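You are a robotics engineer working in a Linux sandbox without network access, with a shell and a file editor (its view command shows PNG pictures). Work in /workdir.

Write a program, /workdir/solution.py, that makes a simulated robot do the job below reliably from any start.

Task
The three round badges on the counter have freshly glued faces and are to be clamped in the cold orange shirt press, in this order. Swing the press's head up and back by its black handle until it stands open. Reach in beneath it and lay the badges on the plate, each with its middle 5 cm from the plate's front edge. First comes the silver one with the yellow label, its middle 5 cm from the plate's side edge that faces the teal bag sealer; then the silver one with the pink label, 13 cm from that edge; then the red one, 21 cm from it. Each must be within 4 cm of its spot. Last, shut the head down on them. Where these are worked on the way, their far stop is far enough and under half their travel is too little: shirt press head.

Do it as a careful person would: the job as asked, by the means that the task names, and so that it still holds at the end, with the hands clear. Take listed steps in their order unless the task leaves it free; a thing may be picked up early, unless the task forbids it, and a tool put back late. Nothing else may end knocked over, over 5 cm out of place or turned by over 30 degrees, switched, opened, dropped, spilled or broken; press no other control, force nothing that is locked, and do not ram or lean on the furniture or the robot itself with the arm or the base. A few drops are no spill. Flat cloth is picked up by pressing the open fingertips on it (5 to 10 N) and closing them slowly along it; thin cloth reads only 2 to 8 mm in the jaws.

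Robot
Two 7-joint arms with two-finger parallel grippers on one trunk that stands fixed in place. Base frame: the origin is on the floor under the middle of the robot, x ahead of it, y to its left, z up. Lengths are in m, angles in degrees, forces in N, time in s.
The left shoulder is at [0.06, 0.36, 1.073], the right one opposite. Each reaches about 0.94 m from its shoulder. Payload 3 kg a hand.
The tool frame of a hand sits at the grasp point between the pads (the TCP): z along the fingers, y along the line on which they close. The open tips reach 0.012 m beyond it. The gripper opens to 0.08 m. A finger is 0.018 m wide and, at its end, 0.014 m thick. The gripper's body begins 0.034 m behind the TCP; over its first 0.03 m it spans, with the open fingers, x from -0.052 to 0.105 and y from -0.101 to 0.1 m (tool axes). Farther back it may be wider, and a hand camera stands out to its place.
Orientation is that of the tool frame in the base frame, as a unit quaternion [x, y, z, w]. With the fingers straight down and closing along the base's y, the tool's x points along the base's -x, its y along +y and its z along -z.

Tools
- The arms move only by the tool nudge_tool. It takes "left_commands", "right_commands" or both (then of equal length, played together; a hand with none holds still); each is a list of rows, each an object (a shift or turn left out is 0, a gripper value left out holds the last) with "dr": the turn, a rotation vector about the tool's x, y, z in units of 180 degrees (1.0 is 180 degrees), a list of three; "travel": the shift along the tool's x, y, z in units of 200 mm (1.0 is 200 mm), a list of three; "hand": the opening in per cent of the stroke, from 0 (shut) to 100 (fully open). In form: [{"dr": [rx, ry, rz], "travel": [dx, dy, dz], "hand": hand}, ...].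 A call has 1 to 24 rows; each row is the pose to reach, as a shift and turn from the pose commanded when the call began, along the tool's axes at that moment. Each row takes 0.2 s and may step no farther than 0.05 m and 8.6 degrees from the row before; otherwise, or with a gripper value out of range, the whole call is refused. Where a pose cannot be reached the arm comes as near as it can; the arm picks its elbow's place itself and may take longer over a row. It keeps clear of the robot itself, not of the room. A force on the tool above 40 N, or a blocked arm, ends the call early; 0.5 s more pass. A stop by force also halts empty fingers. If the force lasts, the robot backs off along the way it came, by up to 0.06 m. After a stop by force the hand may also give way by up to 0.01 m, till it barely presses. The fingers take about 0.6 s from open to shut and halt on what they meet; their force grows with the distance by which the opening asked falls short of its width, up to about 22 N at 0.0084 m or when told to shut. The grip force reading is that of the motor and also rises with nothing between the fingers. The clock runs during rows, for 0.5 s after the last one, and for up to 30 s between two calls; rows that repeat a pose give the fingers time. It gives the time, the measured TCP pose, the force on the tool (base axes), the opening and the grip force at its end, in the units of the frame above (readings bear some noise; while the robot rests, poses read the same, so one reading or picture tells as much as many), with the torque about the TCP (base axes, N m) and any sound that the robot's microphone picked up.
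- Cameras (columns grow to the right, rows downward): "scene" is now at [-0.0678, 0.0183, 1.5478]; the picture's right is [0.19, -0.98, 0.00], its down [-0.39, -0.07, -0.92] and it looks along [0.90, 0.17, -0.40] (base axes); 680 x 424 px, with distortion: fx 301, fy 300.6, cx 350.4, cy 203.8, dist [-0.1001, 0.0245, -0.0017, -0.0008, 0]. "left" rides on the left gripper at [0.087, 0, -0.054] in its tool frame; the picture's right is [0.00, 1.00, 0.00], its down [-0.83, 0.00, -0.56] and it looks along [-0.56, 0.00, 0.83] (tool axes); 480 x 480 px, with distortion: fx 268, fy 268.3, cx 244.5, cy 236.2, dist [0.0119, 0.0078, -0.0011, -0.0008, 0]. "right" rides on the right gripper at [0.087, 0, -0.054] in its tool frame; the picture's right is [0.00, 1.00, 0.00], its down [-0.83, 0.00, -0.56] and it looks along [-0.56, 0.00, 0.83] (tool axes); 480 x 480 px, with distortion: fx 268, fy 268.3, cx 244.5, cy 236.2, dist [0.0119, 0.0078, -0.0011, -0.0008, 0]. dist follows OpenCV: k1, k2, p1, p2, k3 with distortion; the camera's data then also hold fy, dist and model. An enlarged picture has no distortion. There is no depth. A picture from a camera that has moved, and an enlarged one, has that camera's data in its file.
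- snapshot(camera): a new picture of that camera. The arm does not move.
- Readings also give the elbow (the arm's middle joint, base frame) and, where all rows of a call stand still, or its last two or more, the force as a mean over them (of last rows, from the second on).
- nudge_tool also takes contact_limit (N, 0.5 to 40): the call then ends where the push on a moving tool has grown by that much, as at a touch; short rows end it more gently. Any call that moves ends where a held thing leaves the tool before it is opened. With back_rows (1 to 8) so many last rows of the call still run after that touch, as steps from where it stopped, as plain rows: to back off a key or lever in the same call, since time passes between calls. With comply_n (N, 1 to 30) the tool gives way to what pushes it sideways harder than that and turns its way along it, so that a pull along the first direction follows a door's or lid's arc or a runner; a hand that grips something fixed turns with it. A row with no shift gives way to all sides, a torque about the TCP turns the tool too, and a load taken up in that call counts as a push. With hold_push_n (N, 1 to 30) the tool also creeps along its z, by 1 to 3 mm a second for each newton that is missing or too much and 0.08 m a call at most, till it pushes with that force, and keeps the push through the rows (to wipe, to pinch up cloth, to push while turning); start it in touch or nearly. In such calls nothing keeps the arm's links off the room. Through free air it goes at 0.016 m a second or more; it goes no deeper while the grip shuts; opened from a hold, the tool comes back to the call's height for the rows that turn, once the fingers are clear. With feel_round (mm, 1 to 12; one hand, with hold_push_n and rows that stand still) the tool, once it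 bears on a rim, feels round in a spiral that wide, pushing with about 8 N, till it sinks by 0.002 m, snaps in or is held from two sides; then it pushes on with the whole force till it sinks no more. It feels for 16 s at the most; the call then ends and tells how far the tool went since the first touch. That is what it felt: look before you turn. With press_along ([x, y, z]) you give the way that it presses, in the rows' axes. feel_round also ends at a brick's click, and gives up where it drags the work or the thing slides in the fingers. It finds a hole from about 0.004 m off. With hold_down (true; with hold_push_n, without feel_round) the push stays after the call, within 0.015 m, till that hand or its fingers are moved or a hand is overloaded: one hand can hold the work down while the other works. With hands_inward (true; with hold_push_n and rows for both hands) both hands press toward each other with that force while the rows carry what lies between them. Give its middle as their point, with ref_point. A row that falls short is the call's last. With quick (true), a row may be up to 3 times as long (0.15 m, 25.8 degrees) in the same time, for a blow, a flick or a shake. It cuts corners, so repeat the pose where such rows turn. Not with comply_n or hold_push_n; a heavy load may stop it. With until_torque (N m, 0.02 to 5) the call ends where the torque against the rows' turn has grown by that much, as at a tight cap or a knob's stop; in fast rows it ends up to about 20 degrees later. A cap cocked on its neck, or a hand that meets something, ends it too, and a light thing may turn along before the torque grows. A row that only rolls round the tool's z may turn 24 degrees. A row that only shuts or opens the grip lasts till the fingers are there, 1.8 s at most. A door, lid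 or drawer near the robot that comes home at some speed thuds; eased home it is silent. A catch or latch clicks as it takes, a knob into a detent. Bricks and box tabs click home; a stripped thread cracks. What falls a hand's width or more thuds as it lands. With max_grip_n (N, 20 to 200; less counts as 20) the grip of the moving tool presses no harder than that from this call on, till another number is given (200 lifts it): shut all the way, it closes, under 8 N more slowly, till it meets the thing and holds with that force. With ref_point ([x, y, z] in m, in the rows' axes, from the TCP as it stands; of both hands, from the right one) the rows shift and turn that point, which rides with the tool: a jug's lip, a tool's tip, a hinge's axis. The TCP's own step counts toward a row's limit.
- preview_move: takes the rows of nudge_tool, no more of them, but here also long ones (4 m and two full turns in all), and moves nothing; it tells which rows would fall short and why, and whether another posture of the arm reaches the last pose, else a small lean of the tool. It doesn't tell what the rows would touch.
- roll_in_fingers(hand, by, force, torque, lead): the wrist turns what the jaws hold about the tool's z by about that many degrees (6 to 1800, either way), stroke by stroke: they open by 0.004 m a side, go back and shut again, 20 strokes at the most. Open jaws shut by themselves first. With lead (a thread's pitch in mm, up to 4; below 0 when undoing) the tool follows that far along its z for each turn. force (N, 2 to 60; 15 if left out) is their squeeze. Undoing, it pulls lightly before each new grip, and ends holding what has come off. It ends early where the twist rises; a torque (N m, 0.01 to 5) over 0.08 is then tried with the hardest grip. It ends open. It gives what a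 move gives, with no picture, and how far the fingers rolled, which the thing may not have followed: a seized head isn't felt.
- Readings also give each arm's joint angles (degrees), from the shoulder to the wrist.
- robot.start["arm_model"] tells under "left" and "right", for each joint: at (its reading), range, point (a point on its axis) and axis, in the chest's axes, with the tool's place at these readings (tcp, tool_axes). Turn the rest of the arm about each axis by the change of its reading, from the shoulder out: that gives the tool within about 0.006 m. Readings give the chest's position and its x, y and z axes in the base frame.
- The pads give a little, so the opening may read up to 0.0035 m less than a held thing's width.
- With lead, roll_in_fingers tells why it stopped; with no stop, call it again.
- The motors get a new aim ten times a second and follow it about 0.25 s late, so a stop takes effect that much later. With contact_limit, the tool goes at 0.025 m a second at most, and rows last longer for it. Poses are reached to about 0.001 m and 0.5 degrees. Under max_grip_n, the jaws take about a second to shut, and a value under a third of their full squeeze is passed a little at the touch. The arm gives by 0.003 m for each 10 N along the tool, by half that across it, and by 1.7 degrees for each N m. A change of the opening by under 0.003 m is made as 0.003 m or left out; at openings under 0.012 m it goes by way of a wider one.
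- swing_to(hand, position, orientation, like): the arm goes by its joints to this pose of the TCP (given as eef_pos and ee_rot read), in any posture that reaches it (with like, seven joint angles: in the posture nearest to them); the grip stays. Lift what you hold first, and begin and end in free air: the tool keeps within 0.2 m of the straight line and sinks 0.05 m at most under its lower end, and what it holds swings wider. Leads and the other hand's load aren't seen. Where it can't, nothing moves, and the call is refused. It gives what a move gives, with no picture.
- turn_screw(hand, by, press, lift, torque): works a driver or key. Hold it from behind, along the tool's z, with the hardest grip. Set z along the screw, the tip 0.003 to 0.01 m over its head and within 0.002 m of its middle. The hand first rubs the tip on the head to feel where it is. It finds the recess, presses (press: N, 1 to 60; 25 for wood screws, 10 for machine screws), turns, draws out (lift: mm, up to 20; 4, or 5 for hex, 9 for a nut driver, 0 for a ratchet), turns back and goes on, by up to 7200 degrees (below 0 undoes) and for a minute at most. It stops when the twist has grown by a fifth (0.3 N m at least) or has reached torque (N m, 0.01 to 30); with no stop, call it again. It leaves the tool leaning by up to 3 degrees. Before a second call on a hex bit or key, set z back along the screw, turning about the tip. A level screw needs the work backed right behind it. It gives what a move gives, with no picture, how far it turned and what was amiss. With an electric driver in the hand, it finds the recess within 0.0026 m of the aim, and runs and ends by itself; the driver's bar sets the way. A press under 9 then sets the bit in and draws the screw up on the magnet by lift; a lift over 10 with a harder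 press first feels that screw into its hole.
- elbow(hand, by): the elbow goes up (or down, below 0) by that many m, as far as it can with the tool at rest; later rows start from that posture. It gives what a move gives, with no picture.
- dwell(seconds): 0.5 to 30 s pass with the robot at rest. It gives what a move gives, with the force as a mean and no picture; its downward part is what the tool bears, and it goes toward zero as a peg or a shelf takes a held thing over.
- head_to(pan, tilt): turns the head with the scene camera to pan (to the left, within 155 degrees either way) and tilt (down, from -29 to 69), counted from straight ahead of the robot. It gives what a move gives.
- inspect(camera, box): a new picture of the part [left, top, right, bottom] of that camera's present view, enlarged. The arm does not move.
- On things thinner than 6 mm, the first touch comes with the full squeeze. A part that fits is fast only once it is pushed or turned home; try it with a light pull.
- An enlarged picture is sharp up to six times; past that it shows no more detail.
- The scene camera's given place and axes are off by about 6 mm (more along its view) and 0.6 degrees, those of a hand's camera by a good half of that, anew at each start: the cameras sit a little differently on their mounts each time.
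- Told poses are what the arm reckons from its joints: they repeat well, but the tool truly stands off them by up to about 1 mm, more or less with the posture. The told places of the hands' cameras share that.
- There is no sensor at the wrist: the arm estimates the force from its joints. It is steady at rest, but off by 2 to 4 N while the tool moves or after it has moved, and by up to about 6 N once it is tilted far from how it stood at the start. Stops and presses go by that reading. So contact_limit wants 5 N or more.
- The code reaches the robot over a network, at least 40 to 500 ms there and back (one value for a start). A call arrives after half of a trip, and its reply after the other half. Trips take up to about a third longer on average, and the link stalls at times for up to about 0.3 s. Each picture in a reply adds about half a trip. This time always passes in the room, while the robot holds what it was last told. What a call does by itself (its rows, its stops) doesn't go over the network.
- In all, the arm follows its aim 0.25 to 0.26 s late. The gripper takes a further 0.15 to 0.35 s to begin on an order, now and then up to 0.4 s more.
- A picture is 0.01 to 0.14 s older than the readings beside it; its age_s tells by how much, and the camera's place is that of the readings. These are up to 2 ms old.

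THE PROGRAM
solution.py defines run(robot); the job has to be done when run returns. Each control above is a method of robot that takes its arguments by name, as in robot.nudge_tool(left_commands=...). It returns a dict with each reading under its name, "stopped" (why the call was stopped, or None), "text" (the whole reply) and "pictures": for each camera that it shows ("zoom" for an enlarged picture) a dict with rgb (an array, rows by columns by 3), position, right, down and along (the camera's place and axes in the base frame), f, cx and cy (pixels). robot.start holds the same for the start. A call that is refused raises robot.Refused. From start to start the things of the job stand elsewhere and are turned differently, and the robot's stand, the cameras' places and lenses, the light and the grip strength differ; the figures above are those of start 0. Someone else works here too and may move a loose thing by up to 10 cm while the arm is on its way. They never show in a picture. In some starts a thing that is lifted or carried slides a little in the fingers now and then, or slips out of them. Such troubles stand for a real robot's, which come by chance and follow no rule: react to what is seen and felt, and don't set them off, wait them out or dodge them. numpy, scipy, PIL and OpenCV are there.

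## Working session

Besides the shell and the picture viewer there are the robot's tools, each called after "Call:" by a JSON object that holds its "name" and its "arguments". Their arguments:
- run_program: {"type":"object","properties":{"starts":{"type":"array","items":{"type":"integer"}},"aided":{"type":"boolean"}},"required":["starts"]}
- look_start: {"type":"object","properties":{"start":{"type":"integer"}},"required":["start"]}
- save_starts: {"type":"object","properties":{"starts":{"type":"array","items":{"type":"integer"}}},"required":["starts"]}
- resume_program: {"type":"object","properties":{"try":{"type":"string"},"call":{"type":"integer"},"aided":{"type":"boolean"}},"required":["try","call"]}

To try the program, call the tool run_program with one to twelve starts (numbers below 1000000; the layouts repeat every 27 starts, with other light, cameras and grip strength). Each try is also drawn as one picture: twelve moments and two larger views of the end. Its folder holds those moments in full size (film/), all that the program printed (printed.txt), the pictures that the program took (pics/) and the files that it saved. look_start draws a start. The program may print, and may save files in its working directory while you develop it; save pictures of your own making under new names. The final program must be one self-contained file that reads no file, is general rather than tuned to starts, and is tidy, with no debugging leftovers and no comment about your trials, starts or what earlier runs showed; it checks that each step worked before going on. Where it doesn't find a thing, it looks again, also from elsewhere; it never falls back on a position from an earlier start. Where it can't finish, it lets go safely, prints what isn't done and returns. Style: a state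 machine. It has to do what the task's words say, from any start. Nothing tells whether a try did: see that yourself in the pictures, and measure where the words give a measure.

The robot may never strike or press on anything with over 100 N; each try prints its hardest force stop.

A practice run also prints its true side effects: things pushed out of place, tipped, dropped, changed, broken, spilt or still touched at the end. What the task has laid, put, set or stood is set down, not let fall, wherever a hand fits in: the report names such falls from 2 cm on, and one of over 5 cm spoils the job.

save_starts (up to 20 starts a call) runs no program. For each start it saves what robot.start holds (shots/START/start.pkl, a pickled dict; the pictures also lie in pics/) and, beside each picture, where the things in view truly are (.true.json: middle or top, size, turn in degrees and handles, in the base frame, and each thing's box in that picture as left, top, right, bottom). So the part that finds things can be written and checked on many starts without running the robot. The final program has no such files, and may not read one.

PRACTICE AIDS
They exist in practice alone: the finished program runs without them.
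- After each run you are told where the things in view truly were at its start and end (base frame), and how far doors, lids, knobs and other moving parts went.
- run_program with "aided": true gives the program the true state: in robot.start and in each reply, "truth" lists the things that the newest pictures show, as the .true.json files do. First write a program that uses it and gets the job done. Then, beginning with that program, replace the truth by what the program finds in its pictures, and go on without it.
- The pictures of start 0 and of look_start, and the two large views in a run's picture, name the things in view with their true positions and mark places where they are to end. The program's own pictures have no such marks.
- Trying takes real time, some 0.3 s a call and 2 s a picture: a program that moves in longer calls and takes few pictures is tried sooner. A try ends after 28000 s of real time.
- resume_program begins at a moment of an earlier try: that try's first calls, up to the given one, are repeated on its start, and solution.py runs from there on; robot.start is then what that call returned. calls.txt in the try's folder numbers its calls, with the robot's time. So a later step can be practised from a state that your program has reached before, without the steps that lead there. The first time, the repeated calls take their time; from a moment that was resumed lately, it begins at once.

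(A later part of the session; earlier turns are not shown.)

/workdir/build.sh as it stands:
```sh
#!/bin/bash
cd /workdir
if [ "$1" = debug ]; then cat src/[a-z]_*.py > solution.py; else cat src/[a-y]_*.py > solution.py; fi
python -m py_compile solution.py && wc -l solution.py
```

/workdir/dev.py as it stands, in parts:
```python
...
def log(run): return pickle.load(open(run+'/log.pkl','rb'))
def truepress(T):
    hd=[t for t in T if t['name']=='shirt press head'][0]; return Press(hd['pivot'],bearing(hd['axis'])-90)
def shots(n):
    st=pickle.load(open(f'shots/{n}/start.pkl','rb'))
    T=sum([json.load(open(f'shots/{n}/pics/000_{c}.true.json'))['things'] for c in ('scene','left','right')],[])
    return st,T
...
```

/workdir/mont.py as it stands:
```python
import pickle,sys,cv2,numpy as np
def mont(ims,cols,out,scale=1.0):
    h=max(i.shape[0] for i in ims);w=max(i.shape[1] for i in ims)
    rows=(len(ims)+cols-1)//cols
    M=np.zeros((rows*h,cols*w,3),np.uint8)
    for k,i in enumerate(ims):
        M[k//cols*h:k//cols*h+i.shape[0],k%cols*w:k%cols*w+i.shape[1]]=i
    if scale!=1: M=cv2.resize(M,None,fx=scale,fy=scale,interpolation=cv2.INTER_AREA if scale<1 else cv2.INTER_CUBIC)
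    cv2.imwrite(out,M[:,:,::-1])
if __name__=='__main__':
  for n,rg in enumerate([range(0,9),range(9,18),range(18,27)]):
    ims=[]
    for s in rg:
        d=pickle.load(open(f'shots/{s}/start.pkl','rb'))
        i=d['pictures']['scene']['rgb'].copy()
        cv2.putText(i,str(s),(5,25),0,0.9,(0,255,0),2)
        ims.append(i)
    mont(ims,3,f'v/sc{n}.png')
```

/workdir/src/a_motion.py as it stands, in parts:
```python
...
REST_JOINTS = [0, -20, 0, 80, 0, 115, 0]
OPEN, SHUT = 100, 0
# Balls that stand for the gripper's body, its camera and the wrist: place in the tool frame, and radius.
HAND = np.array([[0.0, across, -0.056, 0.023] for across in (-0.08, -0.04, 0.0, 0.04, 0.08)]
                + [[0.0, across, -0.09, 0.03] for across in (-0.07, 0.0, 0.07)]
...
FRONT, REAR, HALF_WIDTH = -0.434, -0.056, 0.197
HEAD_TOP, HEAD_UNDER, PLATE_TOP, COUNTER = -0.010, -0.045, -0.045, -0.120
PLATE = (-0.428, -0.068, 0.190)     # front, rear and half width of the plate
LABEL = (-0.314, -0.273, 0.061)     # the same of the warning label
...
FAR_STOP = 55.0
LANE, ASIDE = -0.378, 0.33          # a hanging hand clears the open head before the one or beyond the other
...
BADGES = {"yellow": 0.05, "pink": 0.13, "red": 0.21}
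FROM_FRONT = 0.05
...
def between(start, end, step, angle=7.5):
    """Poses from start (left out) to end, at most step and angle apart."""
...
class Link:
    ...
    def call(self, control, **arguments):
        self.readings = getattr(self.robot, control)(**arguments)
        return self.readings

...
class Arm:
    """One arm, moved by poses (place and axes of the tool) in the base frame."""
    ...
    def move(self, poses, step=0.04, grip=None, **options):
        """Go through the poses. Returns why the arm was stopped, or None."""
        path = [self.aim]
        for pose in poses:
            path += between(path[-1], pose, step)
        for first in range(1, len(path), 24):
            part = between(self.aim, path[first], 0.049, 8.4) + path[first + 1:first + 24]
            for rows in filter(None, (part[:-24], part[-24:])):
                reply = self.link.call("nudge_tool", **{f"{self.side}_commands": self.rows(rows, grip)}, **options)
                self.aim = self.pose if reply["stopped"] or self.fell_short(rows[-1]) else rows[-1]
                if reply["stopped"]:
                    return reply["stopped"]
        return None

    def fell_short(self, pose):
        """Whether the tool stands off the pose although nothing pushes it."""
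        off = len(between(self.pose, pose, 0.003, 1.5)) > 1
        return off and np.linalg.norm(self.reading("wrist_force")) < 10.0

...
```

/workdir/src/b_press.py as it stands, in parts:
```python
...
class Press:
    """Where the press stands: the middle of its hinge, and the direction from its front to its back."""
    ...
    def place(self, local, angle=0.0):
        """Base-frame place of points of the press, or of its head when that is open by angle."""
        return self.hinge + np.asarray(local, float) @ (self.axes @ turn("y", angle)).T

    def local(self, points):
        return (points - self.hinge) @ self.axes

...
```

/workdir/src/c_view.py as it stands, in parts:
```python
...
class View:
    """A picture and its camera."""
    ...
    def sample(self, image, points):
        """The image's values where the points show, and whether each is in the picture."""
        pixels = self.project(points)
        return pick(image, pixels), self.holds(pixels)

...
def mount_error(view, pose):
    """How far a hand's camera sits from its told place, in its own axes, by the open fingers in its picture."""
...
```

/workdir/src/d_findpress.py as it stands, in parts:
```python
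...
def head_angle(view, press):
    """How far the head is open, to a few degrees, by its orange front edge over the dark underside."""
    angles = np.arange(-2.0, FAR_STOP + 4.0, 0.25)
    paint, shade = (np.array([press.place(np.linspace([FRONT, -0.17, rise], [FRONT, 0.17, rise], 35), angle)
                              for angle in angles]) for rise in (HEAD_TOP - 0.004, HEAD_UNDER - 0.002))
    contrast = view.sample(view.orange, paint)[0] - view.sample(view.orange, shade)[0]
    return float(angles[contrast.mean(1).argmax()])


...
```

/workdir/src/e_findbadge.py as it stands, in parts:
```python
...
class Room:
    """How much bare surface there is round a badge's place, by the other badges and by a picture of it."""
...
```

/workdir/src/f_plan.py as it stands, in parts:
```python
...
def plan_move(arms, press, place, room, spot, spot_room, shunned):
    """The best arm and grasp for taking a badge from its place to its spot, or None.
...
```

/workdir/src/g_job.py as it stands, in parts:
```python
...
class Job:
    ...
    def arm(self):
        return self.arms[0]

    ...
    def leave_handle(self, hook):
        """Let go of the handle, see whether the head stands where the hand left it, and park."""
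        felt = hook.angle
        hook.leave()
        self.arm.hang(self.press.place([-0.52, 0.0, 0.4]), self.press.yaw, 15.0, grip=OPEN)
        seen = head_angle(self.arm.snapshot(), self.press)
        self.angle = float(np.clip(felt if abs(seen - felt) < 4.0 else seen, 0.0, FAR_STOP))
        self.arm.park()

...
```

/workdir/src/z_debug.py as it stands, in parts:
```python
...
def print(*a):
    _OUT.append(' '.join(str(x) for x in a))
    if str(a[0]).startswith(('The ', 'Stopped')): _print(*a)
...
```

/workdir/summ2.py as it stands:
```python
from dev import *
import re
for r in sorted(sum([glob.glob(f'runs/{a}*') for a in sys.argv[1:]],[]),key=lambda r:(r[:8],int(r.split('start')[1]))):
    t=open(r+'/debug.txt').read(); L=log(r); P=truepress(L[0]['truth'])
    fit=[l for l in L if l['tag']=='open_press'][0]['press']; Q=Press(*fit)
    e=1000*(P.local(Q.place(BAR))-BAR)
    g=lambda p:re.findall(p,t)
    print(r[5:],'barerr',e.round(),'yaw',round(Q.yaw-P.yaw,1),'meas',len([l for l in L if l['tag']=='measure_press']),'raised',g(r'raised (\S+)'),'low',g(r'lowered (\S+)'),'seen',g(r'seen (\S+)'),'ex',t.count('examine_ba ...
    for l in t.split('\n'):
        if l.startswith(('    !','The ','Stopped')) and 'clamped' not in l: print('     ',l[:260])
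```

View /workdir/v/a.png

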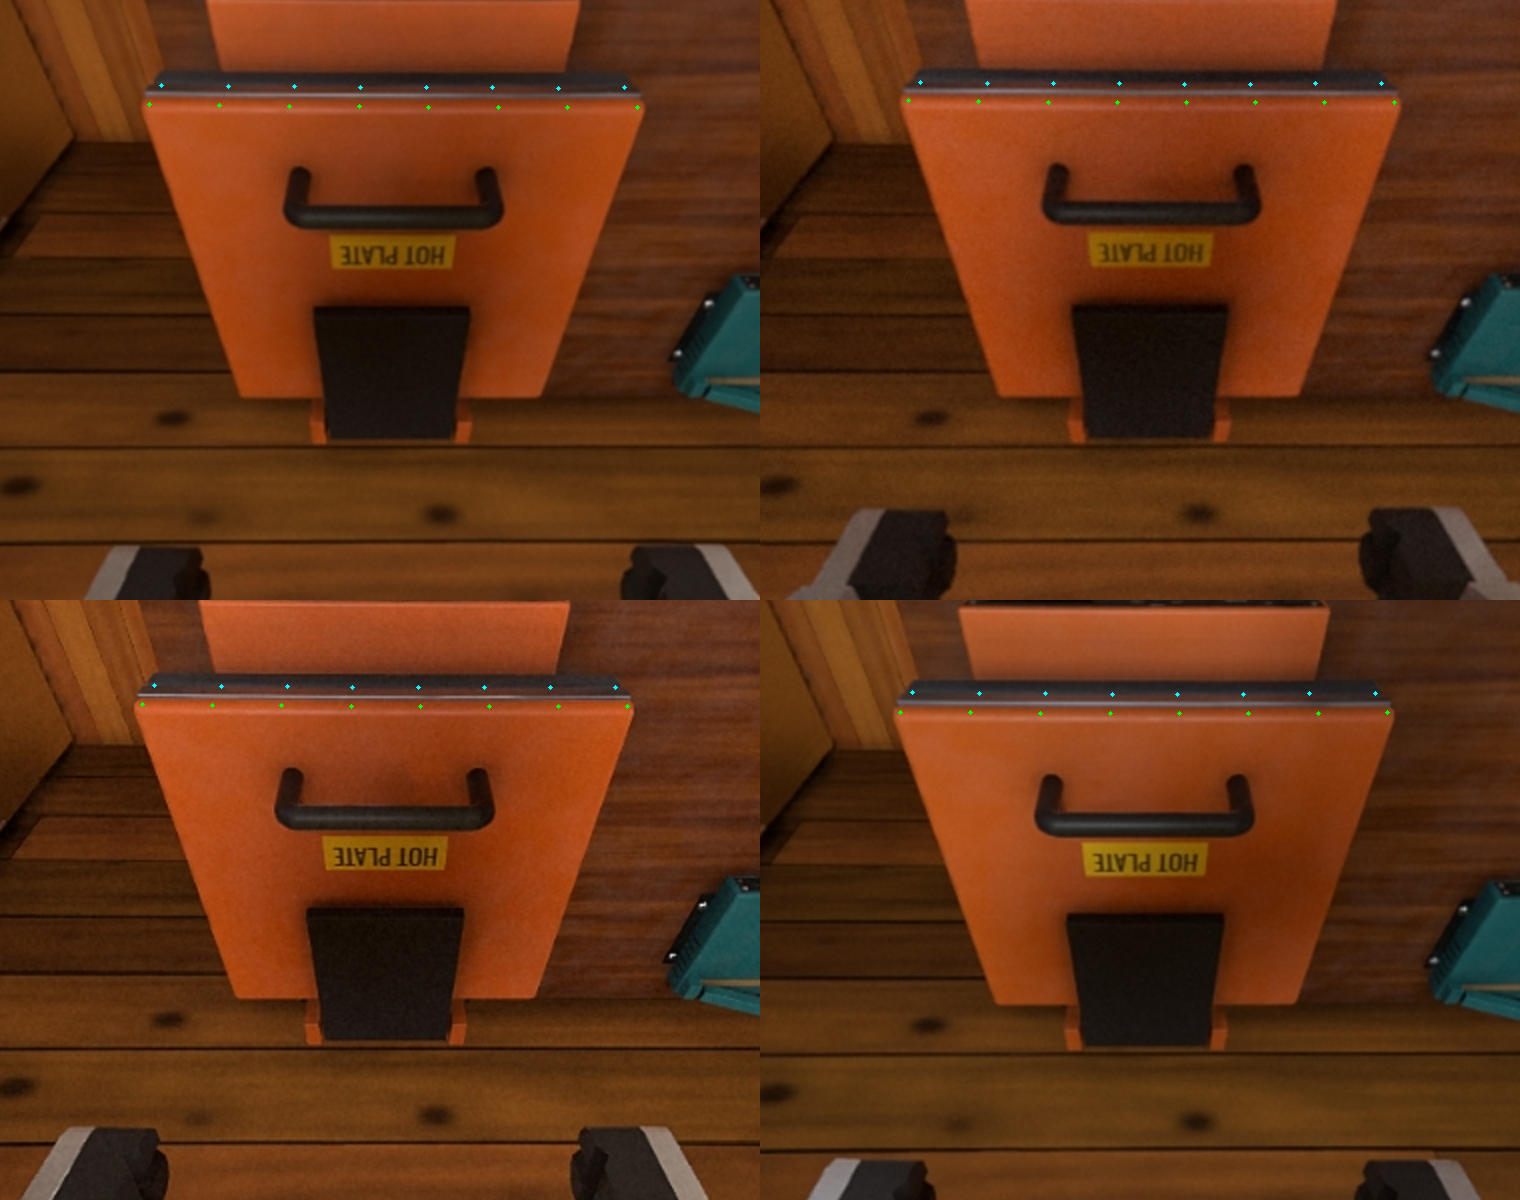

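```bash
cd /workdir && cat > t9.py <<'E'
from dev import *
def ha(view, press, mid, half):
    angles = np.arange(-2.0, FAR_STOP + 4.0, 0.25)
    paint, shade = (np.array([press.place(np.linspace([FRONT, -0.17, rise], [FRONT, 0.17, rise], 35), angle)
                              for angle in angles]) for rise in (mid+half, mid-half))
    contrast = (view.sample(view.orange, paint)[0] - view.sample(view.orange, shade)[0]).mean(1)
    i=contrast.argmax(); far=np.abs(angles-angles[i])>5
    return float(angles[i]), round(float(contrast[far].max()/contrast[i]),2)
V={'open_press':[], 'shut_press':[]}
for r in sorted(glob.glob('runs/017*')):
    n=int(r.split('start')[1]); st,T=shots(n); L=log(r)
    for tag in V:
        l=[l for l in L if l['tag']==tag and l['cam']!='zoom'][-1]; c=l['cam']
        v0=View(st['pictures'][c]); e=mount_error(v0,(np.array(st[c+'_eef_pos']),Rotation.from_quat(st[c+'_ee_rot']).as_matrix()))
        v=View(l['pic']); v.position=v.position+e@v.axes; P=Press(*l['press']); V[tag].append((v,P))
for mid,half in ((-0.0305,0.0165),(-0.025,0.008),(-0.027,0.008),(-0.027,0.005),(-0.03,0.005),(-0.03,0.008),(-0.033,0.006)):
    print(mid,half)
    for tag in V: print('   ',tag,[ha(v,P,mid,half) for v,P in V[tag]])
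E
python t9.py
```

```text
-0.0305 0.0165
    open_press [(53.75, 0.1), (53.5, 0.08), (53.75, 0.1), (54.5, 0.1), (53.75, 0.11), (53.75, 0.09), (53.75, 0.11), (53.25, 0.1)]
    shut_press [(3.25, 0.28), (3.5, 0.27), (1.0, 0.24), (3.75, 0.23), (3.5, 0.24), (3.5, 0.28), (3.25, 0.25), (2.25, 0.26)]
-0.025 0.008
    open_press [(54.0, 0.1), (53.75, 0.09), (54.0, 0.11), (54.75, 0.11), (54.0, 0.11), (54.0, 0.09), (54.0, 0.11), (53.75, 0.11)]
    shut_press [(1.0, 0.35), (1.5, 0.4), (1.75, 0.38), (1.5, 0.39), (1.25, 0.38), (1.25, 0.42), (1.0, 0.38), (0.0, 0.4)]
-0.027 0.008
    open_press [(54.25, 0.1), (54.0, 0.09), (54.25, 0.11), (55.0, 0.11), (54.25, 0.11), (54.25, 0.09), (54.25, 0.11), (54.0, 0.11)]
    shut_press [(1.5, 0.35), (1.75, 0.4), (2.0, 0.38), (2.0, 0.39), (1.75, 0.38), (1.75, 0.42), (1.5, 0.38), (0.25, 0.4)]
-0.027 0.005
    open_press [(54.0, 0.13), (54.0, 0.12), (54.25, 0.14), (55.0, 0.14), (54.0, 0.14), (54.25, 0.12), (54.0, 0.14), (53.75, 0.13)]
    shut_press [(1.25, 0.41), (1.5, 0.5), (2.0, 0.45), (1.75, 0.47), (1.5, 0.46), (1.5, 0.48), (1.25, 0.47), (0.5, 0.51)]
-0.03 0.005
    open_press [(54.5, 0.12), (54.25, 0.12), (54.5, 0.14), (55.25, 0.14), (54.25, 0.14), (54.5, 0.11), (54.5, 0.14), (54.25, 0.13)]
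    shut_press [(1.75, 0.41), (2.0, 0.49), (2.5, 0.45), (2.25, 0.48), (2.0, 0.45), (2.0, 0.48), (1.75, 0.46), (0.75, 0.5)]
-0.03 0.008
    open_press [(54.75, 0.09), (54.5, 0.1), (54.75, 0.11), (55.5, 0.11), (54.5, 0.11), (54.75, 0.09), (54.5, 0.11), (54.25, 0.1)]
    shut_press [(1.75, 0.35), (2.25, 0.4), (2.5, 0.38), (2.25, 0.39), (2.0, 0.37), (2.0, 0.41), (2.0, 0.38), (0.75, 0.4)]
-0.033 0.006
    open_press [(55.0, 0.11), (54.75, 0.1), (55.0, 0.12), (55.75, 0.12), (54.75, 0.12), (55.0, 0.1), (55.0, 0.12), (54.5, 0.12)]
    shut_press [(2.25, 0.37), (2.5, 0.44), (2.75, 0.42), (2.75, 0.44), (2.5, 0.41), (2.5, 0.44), (2.25, 0.42), (1.25, 0.45)]
```

```bash
cd /workdir && python - <<'E'
import re
def sub(f,a,b):
    s=open(f).read(); assert s.count(a)==1,(f,a,s.count(a)); open(f,'w').write(s.replace(a,b))
sub('src/d_findpress.py',"for rise in (HEAD_TOP - 0.004, HEAD_UNDER - 0.002))","for rise in (PAINT_EDGE + 0.008, PAINT_EDGE - 0.008))")
sub('src/a_motion.py',"HEAD_TOP, HEAD_UNDER, PLATE_TOP, COUNTER = -0.010, -0.045, -0.045, -0.120\n","HEAD_TOP, PAINT_EDGE, HEAD_UNDER = -0.010, -0.025, -0.045\nPLATE_TOP, COUNTER = -0.045, -0.120\n")
sub('src/g_job.py',"abs(seen - felt) < 4.0","abs(seen - felt) < 5.0")
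sub('src/a_motion.py','''        path = [self.aim]
        for pose in poses:
            path += between(path[-1], pose, step)
        for first in range(1, len(path), 24):
            part = between(self.aim, path[first], 0.049, 8.4) + path[first + 1:first + 24]
            for rows in filter(None, (part[:-24], part[-24:])):
                reply = self.link.call("nudge_tool", **{f"{self.side}_commands": self.rows(rows, grip)}, **options)
                self.aim = self.pose if reply["stopped"] or self.fell_short(rows[-1]) else rows[-1]
                if reply["stopped"]:
                    return reply["stopped"]
        return None
''','''        path = [pose for start, end in zip([self.aim] + poses, poses) for pose in between(start, end, step)]
        while path:
            path = between(self.aim, path[0], *LONGEST_ROW) + path[1:]
            part, path = path[:MOST_ROWS], path[MOST_ROWS:]
            reply = self.link.call("nudge_tool", **{f"{self.side}_commands": self.rows(part, grip)}, **options)
            self.aim = self.pose if reply["stopped"] or self.fell_short(part[-1]) else part[-1]
            if reply["stopped"]:
                return reply["stopped"]
        return None
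''')
sub('src/a_motion.py',"OPEN, SHUT = 100, 0\n","OPEN, SHUT = 100, 0\nMOST_ROWS, LONGEST_ROW = 24, (0.0495, 8.4)\n")
E
./build.sh debug
cat > t10.py <<'E'
from dev import *
class L:
    def __init__(s,st): s.readings=st
seen=set()
for n in range(27):
    st,T=shots(n); P=truepress(T)
    arms=[Arm(L(st),s) for s in ('right','left')]
    seal=[t for t in T if 'sealer' in t['name']][0]
    side=np.sign(P.local(np.array(seal.get('middle',seal.get('top'))))[1])
    key=(tuple(P.hinge.round(2)),round(P.yaw),side)
    if key in seen: continue
    seen.add(key)
    out=[]
    for name in ('yellow','red'):
        spot=P.place([PLATE[0]+FROM_FRONT, side*(PLATE[2]-BADGES[name]), PLATE_TOP])
        row=[]
        for across in (0.18,0.2,0.22,0.24,0.27):
            place=P.place([LANE,side*across,COUNTER])
            p=plan_move(arms,P,place,Room(place,[]),spot,Room(spot,[]),[])
            row.append('  --' if p is None else f'{p.arm.side[0]}{int(p.lean):3d}')
        out.append(' '.join(row))
    print(n,P.hinge.round(3),round(P.yaw),side,' | '.join(out),flush=True)
E
timeout 550 python t10.py
```

```text
1182 solution.pyTraceback (most recent call last):
  File "/workdir/t10.py", line 8, in <module>
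    seal=[t for t in T if 'sealer' in t['name']][0]
         ~~~~~~~~~~~~~~~~~~~~~~~~~~~~~~~~~~~~~~~^^^
IndexError: list index out of range
```

Call:
{"name": "run_program", "arguments": {"starts": [124,125,127,128,131,133,135,136,137,138,139,140], "aided": true}}

```text
start 124: the program ran to its end; ended at 216 s after 126 calls; force stops 22, the hardest at 45 N; side effects: none; picture: runs/018_start124/film.png
truly, at the start (base frame, m): shirt press head middle [0.762, -0.135, 0.979], turned to -0.0 degrees (shut 0.0, open 55.0); badge blank middle [0.787, 0.258, 0.883], turned -137.0 degrees; shirt press platen top [0.748, -0.135, 0.955], turned -90.0 degrees; badge blank middle [0.529, 0.454, 0.883], turned 176.0 degrees; pin badge middle [0.605, 0.514, 0.883], turned 85.0 degrees
truly, at the end (base frame, m): shirt press head middle [0.762, -0.135, 0.982], turned to 0.7 degrees (shut 0.0, open 55.0); badge blank middle [0.615, 0.004, 0.958], turned -176.0 degrees; shirt press platen top [0.748, -0.135, 0.955], turned -90.0 degrees; badge blank middle [0.614, -0.077, 0.958], turned 118.0 degrees; pin badge middle [0.614, -0.156, 0.958], turned 7.0 degrees
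truly, parts that move: shirt press head turns from 0 (shut) to 55 (open) degrees: -0 at the start, -0 to 55 on the way, 0.7 at the end; shirt press heat knob turns from 0 (shut) to 120 (open) degrees: 0 at the start, 0 to 0 on the way, 0 at the end; shirt press power switch turns from -7 (shut) to 7 (open) degrees: -7 at the start, -7 to -7 on the way, -7 at the end; bag sealer timer knob turns from 0 (shut) to 270 (open) degrees: -0 at the start, -0 to -0 on the way, -0 at the end; bag sealer power switch turns from -7 (shut) to 7 (open) degrees: -7 at the start, -7 to -7 on the way, -7 at the end; bag sealer bar turns from 0 (shut) to 20 (open) degrees: -0 at the start, -0 to -0 on the way, -0 at the end; badge press lever turns from 0 (shut) to 53 (open) degrees: -0 at the start, -0 to -0 on the way, -0 at the end
The three badges are clamped in the press.

start 125: the program ran to its end; ended at 201 s after 122 calls; force stops 21, the hardest at 47 N; side effects: none; picture: runs/018_start125/film.png
truly, at the start (base frame, m): shirt press head middle [0.762, -0.185, 0.979], turned to -0.0 degrees (shut 0.0, open 55.0); badge blank middle [0.635, 0.447, 0.883], turned 82.0 degrees; shirt press platen top [0.748, -0.185, 0.955], turned -90.0 degrees; badge blank middle [0.602, 0.147, 0.883], turned 170.0 degrees; pin badge middle [0.576, 0.549, 0.883], turned 77.0 degrees
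truly, at the end (base frame, m): shirt press head middle [0.762, -0.185, 0.982], turned to 0.7 degrees (shut 0.0, open 55.0); badge blank middle [0.613, -0.046, 0.958], turned 37.0 degrees; shirt press platen top [0.748, -0.185, 0.955], turned -90.0 degrees; badge blank middle [0.614, -0.127, 0.958], turned 135.0 degrees; pin badge middle [0.614, -0.208, 0.958], turned -38.0 degrees
truly, parts that move: shirt press head turns from 0 (shut) to 55 (open) degrees: -0 at the start, -0 to 55 on the way, 0.7 at the end; shirt press heat knob turns from 0 (shut) to 120 (open) degrees: 0 at the start, 0 to 0 on the way, 0 at the end; shirt press power switch turns from -7 (shut) to 7 (open) degrees: -7 at the start, -7 to -7 on the way, -7 at the end; bag sealer power switch turns from -7 (shut) to 7 (open) degrees: -7 at the start, -7 to -7 on the way, -7 at the end; bag sealer timer knob turns from 0 (shut) to 270 (open) degrees: -0 at the start, -0 to -0 on the way, -0 at the end; badge press lever turns from 0 (shut) to 53 (open) degrees: -0 at the start, -0 to -0 on the way, -0 at the end; bag sealer bar turns from 0 (shut) to 20 (open) degrees: -0 at the start, -0 to -0 on the way, -0 at the end; kitchen scale tare button slides from 0 (shut) to 2 (open) mm: -0 at the start, -0 to -0 on the way, -0 at the end
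The three badges are clamped in the press.

start 127: the program ran to its end; ended at 234 s after 134 calls; force stops 15, the hardest at 47 N; side effects: none; picture: runs/018_start127/film.png
truly, at the start (base frame, m): shirt press head middle [0.762, -0.185, 0.979], turned to -0.0 degrees (shut 0.0, open 55.0); badge blank middle [0.547, 0.133, 0.883], turned 100.0 degrees; shirt press platen top [0.748, -0.185, 0.955], turned -90.0 degrees; badge blank middle [0.636, 0.224, 0.883], turned 158.0 degrees; pin badge middle [0.571, 0.379, 0.883], turned -21.0 degrees
truly, at the end (base frame, m): shirt press head middle [0.762, -0.185, 0.982], turned to 0.7 degrees (shut 0.0, open 55.0); badge blank middle [0.614, -0.048, 0.958], turned 119.0 degrees; shirt press platen top [0.748, -0.185, 0.955], turned -90.0 degrees; badge blank middle [0.614, -0.127, 0.958], turned -153.0 degrees; pin badge middle [0.614, -0.209, 0.958], turned -134.0 degrees
truly, parts that move: shirt press head turns from 0 (shut) to 55 (open) degrees: -0 at the start, -0 to 55 on the way, 0.7 at the end; shirt press heat knob turns from 0 (shut) to 120 (open) degrees: 0 at the start, 0 to 0 on the way, 0 at the end; shirt press power switch turns from -7 (shut) to 7 (open) degrees: -7 at the start, -7 to -7 on the way, -7 at the end; bag sealer timer knob turns from 0 (shut) to 270 (open) degrees: -0 at the start, -0 to -0 on the way, -0 at the end; bag sealer power switch turns from -7 (shut) to 7 (open) degrees: -7 at the start, -7 to -7 on the way, -7 at the end; bag sealer bar turns from 0 (shut) to 20 (open) degrees: -0 at the start, -0 to -0 on the way, -0 at the end; badge press lever turns from 0 (shut) to 53 (open) degrees: -0 at the start, -0 to -0 on the way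, -0 at the end
The pink badge slipped out of the fingers.
The three badges are clamped in the press.

start 128: the program ran to its end; ended at 211 s after 121 calls; force stops 18, the hardest at 46 N; side effects: none; picture: runs/018_start128/film.png
truly, at the start (base frame, m): shirt press head middle [0.762, -0.185, 0.979], turned to -0.0 degrees (shut 0.0, open 55.0); badge blank middle [0.71, 0.287, 0.883], turned 34.0 degrees; shirt press platen top [0.748, -0.185, 0.955], turned -90.0 degrees; badge blank middle [0.583, 0.202, 0.883], turned 27.0 degrees; pin badge middle [0.58, 0.365, 0.883], turned 0.0 degrees
truly, at the end (base frame, m): shirt press head middle [0.762, -0.185, 0.982], turned to 0.7 degrees (shut 0.0, open 55.0); badge blank middle [0.618, -0.046, 0.958], turned 1.0 degrees; shirt press platen top [0.748, -0.185, 0.955], turned -90.0 degrees; badge blank middle [0.614, -0.125, 0.958], turned -17.0 degrees; pin badge middle [0.617, -0.206, 0.958], turned -92.0 degrees
truly, parts that move: shirt press head turns from 0 (shut) to 55 (open) degrees: -0 at the start, -0 to 55 on the way, 0.7 at the end; shirt press heat knob turns from 0 (shut) to 120 (open) degrees: 0 at the start, 0 to 0 on the way, 0 at the end; shirt press power switch turns from -7 (shut) to 7 (open) degrees: -7 at the start, -7 to -7 on the way, -7 at the end; bag sealer timer knob turns from 0 (shut) to 270 (open) degrees: -0 at the start, -0 to -0 on the way, -0 at the end; bag sealer power switch turns from -7 (shut) to 7 (open) degrees: -7 at the start, -7 to -7 on the way, -7 at the end; bag sealer bar turns from 0 (shut) to 20 (open) degrees: -0 at the start, -0 to -0 on the way, -0 at the end; badge press lever turns from 0 (shut) to 53 (open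) degrees: -0 at the start, -0 to -0 on the way, -0 at the end
The three badges are clamped in the press.

start 131: the program ran to its end; ended at 213 s after 126 calls; force stops 23, the hardest at 46 N; side effects: none; picture: runs/018_start131/film.png
truly, at the start (base frame, m): shirt press head middle [0.762, -0.185, 0.979], turned to -0.0 degrees (shut 0.0, open 55.0); badge blank middle [0.691, 0.26, 0.883], turned -26.0 degrees; shirt press platen top [0.748, -0.185, 0.955], turned -90.0 degrees; badge blank middle [0.568, 0.247, 0.883], turned -154.0 degrees; pin badge middle [0.565, 0.521, 0.883], turned -110.0 degrees
truly, at the end (base frame, m): shirt press head middle [0.762, -0.185, 0.982], turned to 0.7 degrees (shut 0.0, open 55.0); badge blank middle [0.616, -0.047, 0.958], turned -45.0 degrees; shirt press platen top [0.748, -0.185, 0.955], turned -90.0 degrees; badge blank middle [0.616, -0.127, 0.958], turned 157.0 degrees; pin badge middle [0.614, -0.208, 0.958], turned 171.0 degrees
truly, parts that move: shirt press head turns from 0 (shut) to 55 (open) degrees: -0 at the start, -0 to 55 on the way, 0.7 at the end; shirt press heat knob turns from 0 (shut) to 120 (open) degrees: 0 at the start, 0 to 0 on the way, 0 at the end; shirt press power switch turns from -7 (shut) to 7 (open) degrees: -7 at the start, -7 to -7 on the way, -7 at the end; bag sealer timer knob turns from 0 (shut) to 270 (open) degrees: -0 at the start, -0 to -0 on the way, -0 at the end; bag sealer power switch turns from -7 (shut) to 7 (open) degrees: -7 at the start, -7 to -7 on the way, -7 at the end; bag sealer bar turns from 0 (shut) to 20 (open) degrees: -0 at the start, -0 to -0 on the way, -0 at the end; badge press lever turns from 0 (shut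) to 53 (open) degrees: -0 at the start, -0 to -0 on the way, -0 at the end; packing counter first bay top drawer slides from 0 (shut) to 381 (open) mm: 0 at the start, 0 to 0 on the way, 0 at the end
The three badges are clamped in the press.

start 133: the program ran to its end; ended at 225 s after 142 calls; force stops 18, the hardest at 50 N; side effects: none; picture: runs/018_start133/film.png
truly, at the start (base frame, m): shirt press head middle [0.762, -0.135, 0.979], turned to -0.0 degrees (shut 0.0, open 55.0); badge blank middle [0.765, 0.367, 0.883], turned 87.0 degrees; shirt press platen top [0.748, -0.135, 0.955], turned -90.0 degrees; badge blank middle [0.75, 0.463, 0.883], turned 134.0 degrees; pin badge middle [0.569, 0.555, 0.883], turned 123.0 degrees
truly, at the end (base frame, m): shirt press head middle [0.762, -0.135, 0.982], turned to 0.7 degrees (shut 0.0, open 55.0); badge blank middle [0.615, 0.005, 0.958], turned 79.0 degrees; shirt press platen top [0.748, -0.135, 0.955], turned -90.0 degrees; badge blank middle [0.616, -0.076, 0.958], turned 60.0 degrees; pin badge middle [0.617, -0.156, 0.958], turned 31.0 degrees
truly, parts that move: shirt press head turns from 0 (shut) to 55 (open) degrees: -0 at the start, -0 to 55 on the way, 0.7 at the end; shirt press heat knob turns from 0 (shut) to 120 (open) degrees: 0 at the start, 0 to 0 on the way, 0 at the end; shirt press power switch turns from -7 (shut) to 7 (open) degrees: -7 at the start, -7 to -7 on the way, -7 at the end; bag sealer timer knob turns from 0 (shut) to 270 (open) degrees: -0 at the start, -0 to -0 on the way, -0 at the end; bag sealer power switch turns from -7 (shut) to 7 (open) degrees: -7 at the start, -7 to -7 on the way, -7 at the end; bag sealer bar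 turns from 0 (shut) to 20 (open) degrees: -0 at the start, -0 to -0 on the way, -0 at the end; badge press lever turns from 0 (shut) to 53 (open) degrees: -0 at the start, -0 to -0 on the way, -0 at the end; packing counter first bay top drawer slides from 0 (shut) to 381 (open) mm: 0 at the start, 0 to 0 on the way, 0 at the end
The red badge slipped out of the fingers.
The three badges are clamped in the press.

start 135: the program ran to its end; ended at 326 s after 213 calls; force stops 23, the hardest at 46 N; side effects: none; picture: runs/018_start135/film.png
truly, at the start (base frame, m): shirt press head middle [0.762, -0.185, 0.979], turned to -0.0 degrees (shut 0.0, open 55.0); badge blank middle [0.573, 0.442, 0.883], turned -178.0 degrees; shirt press platen top [0.748, -0.185, 0.955], turned -90.0 degrees; badge blank middle [0.641, 0.226, 0.883], turned -105.0 degrees; pin badge middle [0.62, 0.532, 0.883], turned -84.0 degrees
truly, at the end (base frame, m): shirt press head middle [0.762, -0.185, 0.982], turned to 0.7 degrees (shut 0.0, open 55.0); badge blank middle [0.616, -0.047, 0.958], turned -134.0 degrees; shirt press platen top [0.748, -0.185, 0.955], turned -90.0 degrees; badge blank middle [0.618, -0.128, 0.958], turned -159.0 degrees; pin badge middle [0.617, -0.211, 0.958], turned -170.0 degrees
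truly, parts that move: shirt press head turns from 0 (shut) to 55 (open) degrees: -0 at the start, -0 to 55 on the way, 0.7 at the end; shirt press heat knob turns from 0 (shut) to 120 (open) degrees: 0 at the start, 0 to 0 on the way, 0 at the end; shirt press power switch turns from -7 (shut) to 7 (open) degrees: -7 at the start, -7 to -7 on the way, -7 at the end; bag sealer timer knob turns from 0 (shut) to 270 (open) degrees: -0 at the start, -0 to -0 on the way, -0 at the end; bag sealer power switch turns from -7 (shut) to 7 (open) degrees: -7 at the start, -7 to -7 on the way, -7 at the end; badge press lever turns from 0 (shut) to 53 (open) degrees: -0 at the start, -0 to -0 on the way, -0 at the end; bag sealer bar turns from 0 (shut) to 20 (open) degrees: -0 at the start, -0 to -0 on the way, -0 at the end; packing counter first bay top drawer slides from 0 (shut) to 381 (open) mm: 0 at the start, 0 to 0 on the way, 0 at the end
The yellow badge slipped out of the fingers.
The yellow badge slipped out of the fingers.
The pink badge slipped out of the fingers.
The red badge slipped out of the fingers.
The red badge slipped out of the fingers.
The three badges are clamped in the press.

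start 136: the program ran to its end; ended at 226 s after 130 calls; force stops 20, the hardest at 46 N; side effects: none; picture: runs/018_start136/film.png
truly, at the start (base frame, m): shirt press head middle [0.762, -0.185, 0.979], turned to -0.0 degrees (shut 0.0, open 55.0); badge blank middle [0.736, 0.493, 0.883], turned 82.0 degrees; shirt press platen top [0.748, -0.185, 0.955], turned -90.0 degrees; badge blank middle [0.646, 0.263, 0.883], turned 85.0 degrees; pin badge middle [0.616, 0.558, 0.883], turned -14.0 degrees
truly, at the end (base frame, m): shirt press head middle [0.762, -0.185, 0.982], turned to 0.7 degrees (shut 0.0, open 55.0); badge blank middle [0.615, -0.045, 0.958], turned 35.0 degrees; shirt press platen top [0.748, -0.185, 0.955], turned -90.0 degrees; badge blank middle [0.615, -0.126, 0.958], turned 44.0 degrees; pin badge middle [0.615, -0.208, 0.958], turned -97.0 degrees
truly, parts that move: shirt press head turns from 0 (shut) to 55 (open) degrees: -0 at the start, -0 to 55 on the way, 0.7 at the end; shirt press heat knob turns from 0 (shut) to 120 (open) degrees: 0 at the start, 0 to 0 on the way, 0 at the end; shirt press power switch turns from -7 (shut) to 7 (open) degrees: -7 at the start, -7 to -7 on the way, -7 at the end; bag sealer power switch turns from -7 (shut) to 7 (open) degrees: -7 at the start, -7 to -7 on the way, -7 at the end; bag sealer timer knob turns from 0 (shut) to 270 (open) degrees: -0 at the start, -0 to -0 on the way, -0 at the end; badge press lever turns from 0 (shut) to 53 (open) degrees: -0 at the start, -0 to -0 on the way, -0 at the end; bag sealer bar turns from 0 (shut) to 20 (open) degrees: -0 at the start, -0 to -0 on the way, -0 at the end; packing counter first bay top drawer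 slides from 0 (shut) to 381 (open) mm: 0 at the start, 0 to 0 on the way, 0 at the end
The three badges are clamped in the press.

start 137: the program ran to its end; ended at 254 s after 138 calls; force stops 21, the hardest at 44 N; side effects: none; picture: runs/018_start137/film.png
truly, at the start (base frame, m): shirt press head middle [0.762, -0.285, 0.979], turned to -0.0 degrees (shut 0.0, open 55.0); badge blank middle [0.695, 0.002, 0.883], turned 55.0 degrees; shirt press platen top [0.748, -0.285, 0.955], turned -90.0 degrees; badge blank middle [0.696, 0.16, 0.883], turned 73.0 degrees; pin badge middle [0.575, 0.276, 0.883], turned 40.0 degrees
truly, at the end (base frame, m): shirt press head middle [0.762, -0.285, 0.982], turned to 0.7 degrees (shut 0.0, open 55.0); badge blank middle [0.614, -0.146, 0.958], turned 91.0 degrees; shirt press platen top [0.748, -0.285, 0.955], turned -90.0 degrees; badge blank middle [0.614, -0.226, 0.958], turned 34.0 degrees; pin badge middle [0.618, -0.304, 0.958], turned 50.0 degrees
truly, parts that move: shirt press head turns from 0 (shut) to 55 (open) degrees: -0 at the start, -0 to 55 on the way, 0.7 at the end; shirt press heat knob turns from 0 (shut) to 120 (open) degrees: 0 at the start, 0 to 0 on the way, 0 at the end; shirt press power switch turns from -7 (shut) to 7 (open) degrees: -7 at the start, -7 to -7 on the way, -7 at the end; bag sealer timer knob turns from 0 (shut) to 270 (open) degrees: -0 at the start, -0 to -0 on the way, -0 at the end; bag sealer power switch turns from -7 (shut) to 7 (open) degrees: -7 at the start, -7 to -7 on the way, -7 at the end; bag sealer bar turns from 0 (shut) to 20 (open) degrees: -0 at the start, -0 to -0 on the way, -0 at the end; badge press lever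 turns from 0 (shut) to 53 (open) degrees: -0 at the start, -0 to -0 on the way, -0 at the end
The three badges are clamped in the press.

start 138: the program ran to its end; ended at 207 s after 126 calls; force stops 24, the hardest at 46 N; side effects: none; picture: runs/018_start138/film.png
truly, at the start (base frame, m): shirt press head middle [0.762, -0.185, 0.979], turned to -0.0 degrees (shut 0.0, open 55.0); badge blank middle [0.611, 0.296, 0.883], turned 68.0 degrees; shirt press platen top [0.748, -0.185, 0.955], turned -90.0 degrees; badge blank middle [0.562, 0.44, 0.883], turned -36.0 degrees; pin badge middle [0.58, 0.55, 0.883], turned 0.0 degrees
truly, at the end (base frame, m): shirt press head middle [0.762, -0.185, 0.982], turned to 0.7 degrees (shut 0.0, open 55.0); badge blank middle [0.616, -0.045, 0.958], turned 38.0 degrees; shirt press platen top [0.748, -0.185, 0.955], turned -90.0 degrees; badge blank middle [0.615, -0.122, 0.958], turned -135.0 degrees; pin badge middle [0.614, -0.204, 0.958], turned -80.0 degrees
truly, parts that move: shirt press head turns from 0 (shut) to 55 (open) degrees: -0 at the start, -0 to 55 on the way, 0.7 at the end; shirt press heat knob turns from 0 (shut) to 120 (open) degrees: 0 at the start, 0 to 0 on the way, 0 at the end; shirt press power switch turns from -7 (shut) to 7 (open) degrees: -7 at the start, -7 to -7 on the way, -7 at the end; bag sealer timer knob turns from 0 (shut) to 270 (open) degrees: -0 at the start, -0 to -0 on the way, -0 at the end; bag sealer power switch turns from -7 (shut) to 7 (open) degrees: -7 at the start, -7 to -7 on the way, -7 at the end; bag sealer bar turns from 0 (shut) to 20 (open) degrees: -0 at the start, -0 to -0 on the way, -0 at the end; badge press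 lever turns from 0 (shut) to 53 (open) degrees: -0 at the start, -0 to -0 on the way, -0 at the end; kitchen scale tare button slides from 0 (shut) to 2 (open) mm: -0 at the start, -0 to -0 on the way, -0 at the end
The three badges are clamped in the press.

start 139: the program ran to its end; ended at 245 s after 127 calls; force stops 16, the hardest at 46 N; side effects: none; picture: runs/018_start139/film.png
truly, at the start (base frame, m): shirt press head middle [0.762, -0.185, 0.979], turned to -0.0 degrees (shut 0.0, open 55.0); badge blank middle [0.591, 0.282, 0.883], turned -165.0 degrees; shirt press platen top [0.748, -0.185, 0.955], turned -90.0 degrees; badge blank middle [0.748, 0.366, 0.883], turned -58.0 degrees; pin badge middle [0.568, 0.406, 0.883], turned -175.0 degrees
truly, at the end (base frame, m): shirt press head middle [0.762, -0.185, 0.982], turned to 0.7 degrees (shut 0.0, open 55.0); badge blank middle [0.613, -0.045, 0.958], turned 168.0 degrees; shirt press platen top [0.748, -0.185, 0.955], turned -90.0 degrees; badge blank middle [0.614, -0.126, 0.958], turned -112.0 degrees; pin badge middle [0.615, -0.206, 0.958], turned 75.0 degrees
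truly, parts that move: shirt press head turns from 0 (shut) to 55 (open) degrees: -0 at the start, -0 to 55 on the way, 0.7 at the end; shirt press heat knob turns from 0 (shut) to 120 (open) degrees: 0 at the start, 0 to 0 on the way, 0 at the end; shirt press power switch turns from -7 (shut) to 7 (open) degrees: -7 at the start, -7 to -7 on the way, -7 at the end; bag sealer timer knob turns from 0 (shut) to 270 (open) degrees: -0 at the start, -0 to -0 on the way, -0 at the end; bag sealer power switch turns from -7 (shut) to 7 (open) degrees: -7 at the start, -7 to -7 on the way, -7 at the end; bag sealer bar turns from 0 (shut) to 20 (open) degrees: -0 at the start, -0 to -0 on the way, -0 at the end; badge press lever turns from 0 (shut) to 53 (open) degrees: -0 at the start, -0 to -0 on the way, -0 at the end
The three badges are clamped in the press.

start 140: the program ran to its end; ended at 257 s after 126 calls; force stops 15, the hardest at 47 N; side effects: none; picture: runs/018_start140/film.png
truly, at the start (base frame, m): shirt press head middle [0.762, -0.185, 0.979], turned to -0.0 degrees (shut 0.0, open 55.0); badge blank middle [0.544, 0.211, 0.883], turned -146.0 degrees; badge blank middle [0.751, 0.195, 0.883], turned -177.0 degrees; pin badge middle [0.583, 0.427, 0.883], turned -57.0 degrees
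truly, at the end (base frame, m): shirt press head middle [0.762, -0.185, 0.982], turned to 0.7 degrees (shut 0.0, open 55.0); badge blank middle [0.614, -0.048, 0.958], turned -161.0 degrees; shirt press platen top [0.748, -0.185, 0.955], turned -90.0 degrees; badge blank middle [0.614, -0.129, 0.958], turned 135.0 degrees; pin badge middle [0.615, -0.208, 0.958], turned -120.0 degrees
truly, parts that move: shirt press head turns from 0 (shut) to 55 (open) degrees: -0 at the start, -0 to 55 on the way, 0.7 at the end; shirt press heat knob turns from 0 (shut) to 120 (open) degrees: 0 at the start, 0 to 0 on the way, 0 at the end; shirt press power switch turns from -7 (shut) to 7 (open) degrees: -7 at the start, -7 to -7 on the way, -7 at the end; bag sealer timer knob turns from 0 (shut) to 270 (open) degrees: -0 at the start, -0 to -0 on the way, -0 at the end; bag sealer power switch turns from -7 (shut) to 7 (open) degrees: -7 at the start, -7 to -7 on the way, -7 at the end; bag sealer bar turns from 0 (shut) to 20 (open) degrees: -0 at the start, -0 to -0 on the way, -0 at the end; badge press lever turns from 0 (shut) to 53 (open) degrees: -0 at the start, -0 to -0 on the way, -0 at the end
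The three badges are clamped in the press.
```

```bash
cd /workdir && python summ2.py 018 | cut -c1-420; grep -n "at \[" runs/018_start135/debug.txt runs/018_start127/debug.txt runs/018_start133/debug.txt | cut -c1-200
```

```text
018_start124 barerr [ 1.  0. -1.] yaw -0.3 meas 1 raised ['55.18'] low ['0.03'] seen ['54.0', '1.25'] ex 3 srch 1 touch ['2.1', '0.2', '-0.6', '0.2', '0.2', '0.3'] lean ['l0', 'l0', 'l0'] w ['54', '548', '544']
018_start125 barerr [-3. -2. -2.] yaw -0.1 meas 1 raised ['55.66'] low ['0.51'] seen ['53.5', '0.25'] ex 3 srch 1 touch ['2.4', '0.2', '0.0', '-0.1', '0.2', '0.1'] lean ['l0', 'l0', 'l8'] w ['54', '559', '562']
018_start127 barerr [-1. -2. -1.] yaw -0.1 meas 1 raised ['55.38'] low ['0.34'] seen ['53.75', '1.25'] ex 4 srch 1 touch ['1.4', '-0.1', '-0.2', '0.2', '0.0', '-0.3', '0.2'] lean ['r0', 'r12', 'r0', 'l8'] w ['564', '539', '539', '541']
          ! 116.1 nudge_tool stopped in row 3 (right hand): the held thing left the tool; the commanded pose is now the [0.614 0.143 0.994] [-105, -45, 132, 80, 46, 64, -63]
      The pink badge slipped out of the fingers.
018_start128 barerr [1. 1. 1.] yaw 0.1 meas 1 raised ['55.05'] low ['0.2'] seen ['54.25', '2.0'] ex 3 srch 1 touch ['0.0', '0.2', '-0.1', '-0.1', '-0.1', '0.2'] lean ['l0', 'l0', 'l8'] w ['546', '554', '558']
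018_start131 barerr [-0. -2. -0.] yaw 0.1 meas 2 raised ['55.35'] low ['0.34'] seen ['53.75', '1.5'] ex 3 srch 1 touch ['0.7', '0.2', '0.0', '-0.2', '0.1', '0.0'] lean ['l0', 'l0', 'l8'] w ['566', '545', '564']
018_start133 barerr [-0. -0. -1.] yaw -0.3 meas 1 raised ['55.41'] low ['0.42'] seen ['53.75', '1.0'] ex 6 srch 1 touch ['1.2', '0.2', '0.0', '0.6', '0.0', '-0.2', '-0.1'] lean ['l0', 'l0', 'l0', 'l0', 'l0'] w ['547', '566', '799', '54', '566']
          ! 148.4 nudge_tool stopped in row 10 (left hand): the held thing left the tool; the commanded pose is now the [0.604 0.2   0.918] [18, 15, -2, 123, 1, 41, -20]
      The red badge slipped out of the fingers.
018_start135 barerr [ 0. -1.  0.] yaw -0.4 meas 1 raised ['55.17'] low ['0.64'] seen ['54.0', '1.5'] ex 10 srch 1 touch ['-0.5', '0.0', '-0.2', '-0.3', '0.2', '-0.2', '-0.3', '0.1', '-0.5', '0.4', '-0.3'] lean ['l0', 'l0', 'l0', 'l12', 'l0', 'l0', 'l8', 'l16', 'l8'] w ['8', '546', '538', '554', '566', '538', '562', '538', '538']
          ! 89.3 nudge_tool stopped in row 8 (left hand): the held thing left the tool; the commanded pose is now the  [0.549 0.146 0.917] [29, 10, -5, 130, 1, 39, -1]
      The yellow badge slipped out of the fingers.
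          ! 108.6 nudge_tool stopped in row 4 (left hand): the held thing left the tool; the commanded pose is now the  heard: thud [0.586 0.044 0.992] [30, 16, 1, 110, 0, 54, 0]
      The yellow badge slipped out of the fingers.
          ! 157.7 nudge_tool stopped in row 4 (left hand): the held thing left the tool; the commanded pose is now the  [0.619 0.147 0.916] [28, 20, -7, 116, 3, 44, -21]
      The pink badge slipped out of the fingers.
          ! 217.5 nudge_tool stopped in row 4 (left hand): the held thing left the tool; the commanded pose is now the  heard: thud [0.616 0.032 0.993] [22, 18, 8, 109, 0, 46, -15]
      The red badge slipped out of the fingers.
          ! 250.5 nudge_tool stopped in row 1 (left hand): the held thing left the tool; the commanded pose is now the  [0.625 0.095 0.918] [24, 22, -2, 114, 24, 41, -87]
      The red badge slipped out of the fingers.
018_start136 barerr [0. 0. 1.] yaw -0.5 meas 2 raised ['55.2'] low ['0.34'] seen ['54.0', '1.75'] ex 4 srch 1 touch ['-0.2', '0.1', '-0.1', '0.1', '0.4', '-0.3'] lean ['l0', 'l0', 'l0', 'l8'] w ['54', '8', '554', '54']
018_start137 barerr [ 0. -1.  0.] yaw 0.2 meas 2 raised ['55.17'] low ['0.19'] seen ['54.0', '1.25'] ex 4 srch 1 touch ['-0.1', '0.2', '0.3', '-0.1', '0.1', '-0.3'] lean ['r0', 'l24', 'l12', 'r12'] w ['799', '538', '562', '557']
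018_start138 barerr [-1.  2. -1.] yaw -0.4 meas 2 raised ['55.44'] low ['0.62'] seen ['54.0', '1.5'] ex 3 srch 1 touch ['1.0', '0.3', '0.2', '0.5', '-0.4', '0.0'] lean ['l0', 'l0', 'l8'] w ['541', '564', '555']
018_start139 barerr [-1. -0. -2.] yaw 0.1 meas 2 raised ['55.47'] low ['0.44'] seen ['54.0', '1.0'] ex 4 srch 1 touch ['1.6', '0.0', '0.0', '0.1', '0.2', '-0.2'] lean ['l0', 'l0', 'l0', 'l8'] w ['563', '8', '566', '558']
018_start140 barerr [-1. -4. -0.] yaw 0.4 meas 2 raised ['55.26'] low ['0.23'] seen ['53.75', '1.0'] ex 4 srch 1 touch ['-0.0', '0.0', '0.8', '-0.1', '0.1', '0.0'] lean ['r0', 'r4', 'l0', 'l8'] w ['799', '554', '564', '551']
runs/018_start135/debug.txt:11:    at [0.571 0.443 0.88 ] left lean 0.0 twists 0 0 room [0.041 0.091] slide None
runs/018_start135/debug.txt:14:    at [0.55  0.367 0.88 ] left lean 0.0 twists 0 0 room [0.066 0.07 ] slide None
runs/018_start135/debug.txt:20:    at [0.551 0.182 0.88 ] left lean 0.0 twists 0 0 room [0.046 0.04 ] slide None
runs/018_start135/debug.txt:26:    at [0.577 0.073 0.88 ] left lean 12.0 twists -85 0 room [0.073 0.026] slide None
runs/018_start135/debug.txt:33:    at [0.639 0.229 0.88 ] left lean 0.0 twists 0 -20 room [0.16 0.16] slide None
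runs/018_start135/debug.txt:40:    at [0.635 0.207 0.88 ] left lean 0.0 twists 0 -10 room [0.16 0.16] slide None
runs/018_start135/debug.txt:47:    at [0.617 0.534 0.88 ] left lean 8.0 twists 60 -15 room [0.04 0.06] slide None
runs/018_start135/debug.txt:53:    at [0.629 0.066 0.88 ] left lean 16.0 twists -65 -15 room [0.032 0.034] slide [1.5308085e-18 2.5000000e-02 0.0000000e+00]
runs/018_start135/debug.txt:59:    at [0.627 0.091 0.879] left lean 8.0 twists -35 -15 room [0.135 0.056] slide None
runs/018_start127/debug.txt:11:    at [0.547 0.133 0.879] right lean 0.0 twists -35 0 room [0.04  0.061] slide None
runs/018_start127/debug.txt:18:    at [0.636 0.223 0.88 ] right lean 12.0 twists 0 40 room [0.097 0.16 ] slide None
runs/018_start127/debug.txt:24:    at [0.614 0.155 0.88 ] right lean 0.0 twists 0 40 room [0.16 0.16] slide None
runs/018_start127/debug.txt:31:    at [0.57  0.378 0.88 ] left lean 8.0 twists 45 -15 room [0.037 0.092] slide None
runs/018_start133/debug.txt:11:    at [0.763 0.365 0.879] left lean 0.0 twists -25 0 room [0.035 0.076] slide None
runs/018_start133/debug.txt:18:    at [0.748 0.462 0.88 ] left lean 0.0 twists 0 -20 room [0.077 0.055] slide None
runs/018_start133/debug.txt:25:    at [0.567 0.553 0.88 ] left lean 0.0 twists 0 -20 room [0.075 0.085] slide None
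runs/018_start133/debug.txt:28:    at [0.604 0.481 0.88 ] left lean 0.0 twists 0 -20 room [0.16 0.16] slide None
runs/018_start133/debug.txt:35:    at [0.602 0.28  0.88 ] left lean 0.0 twists 0 -20 room [0.16 0.16] slide None
```

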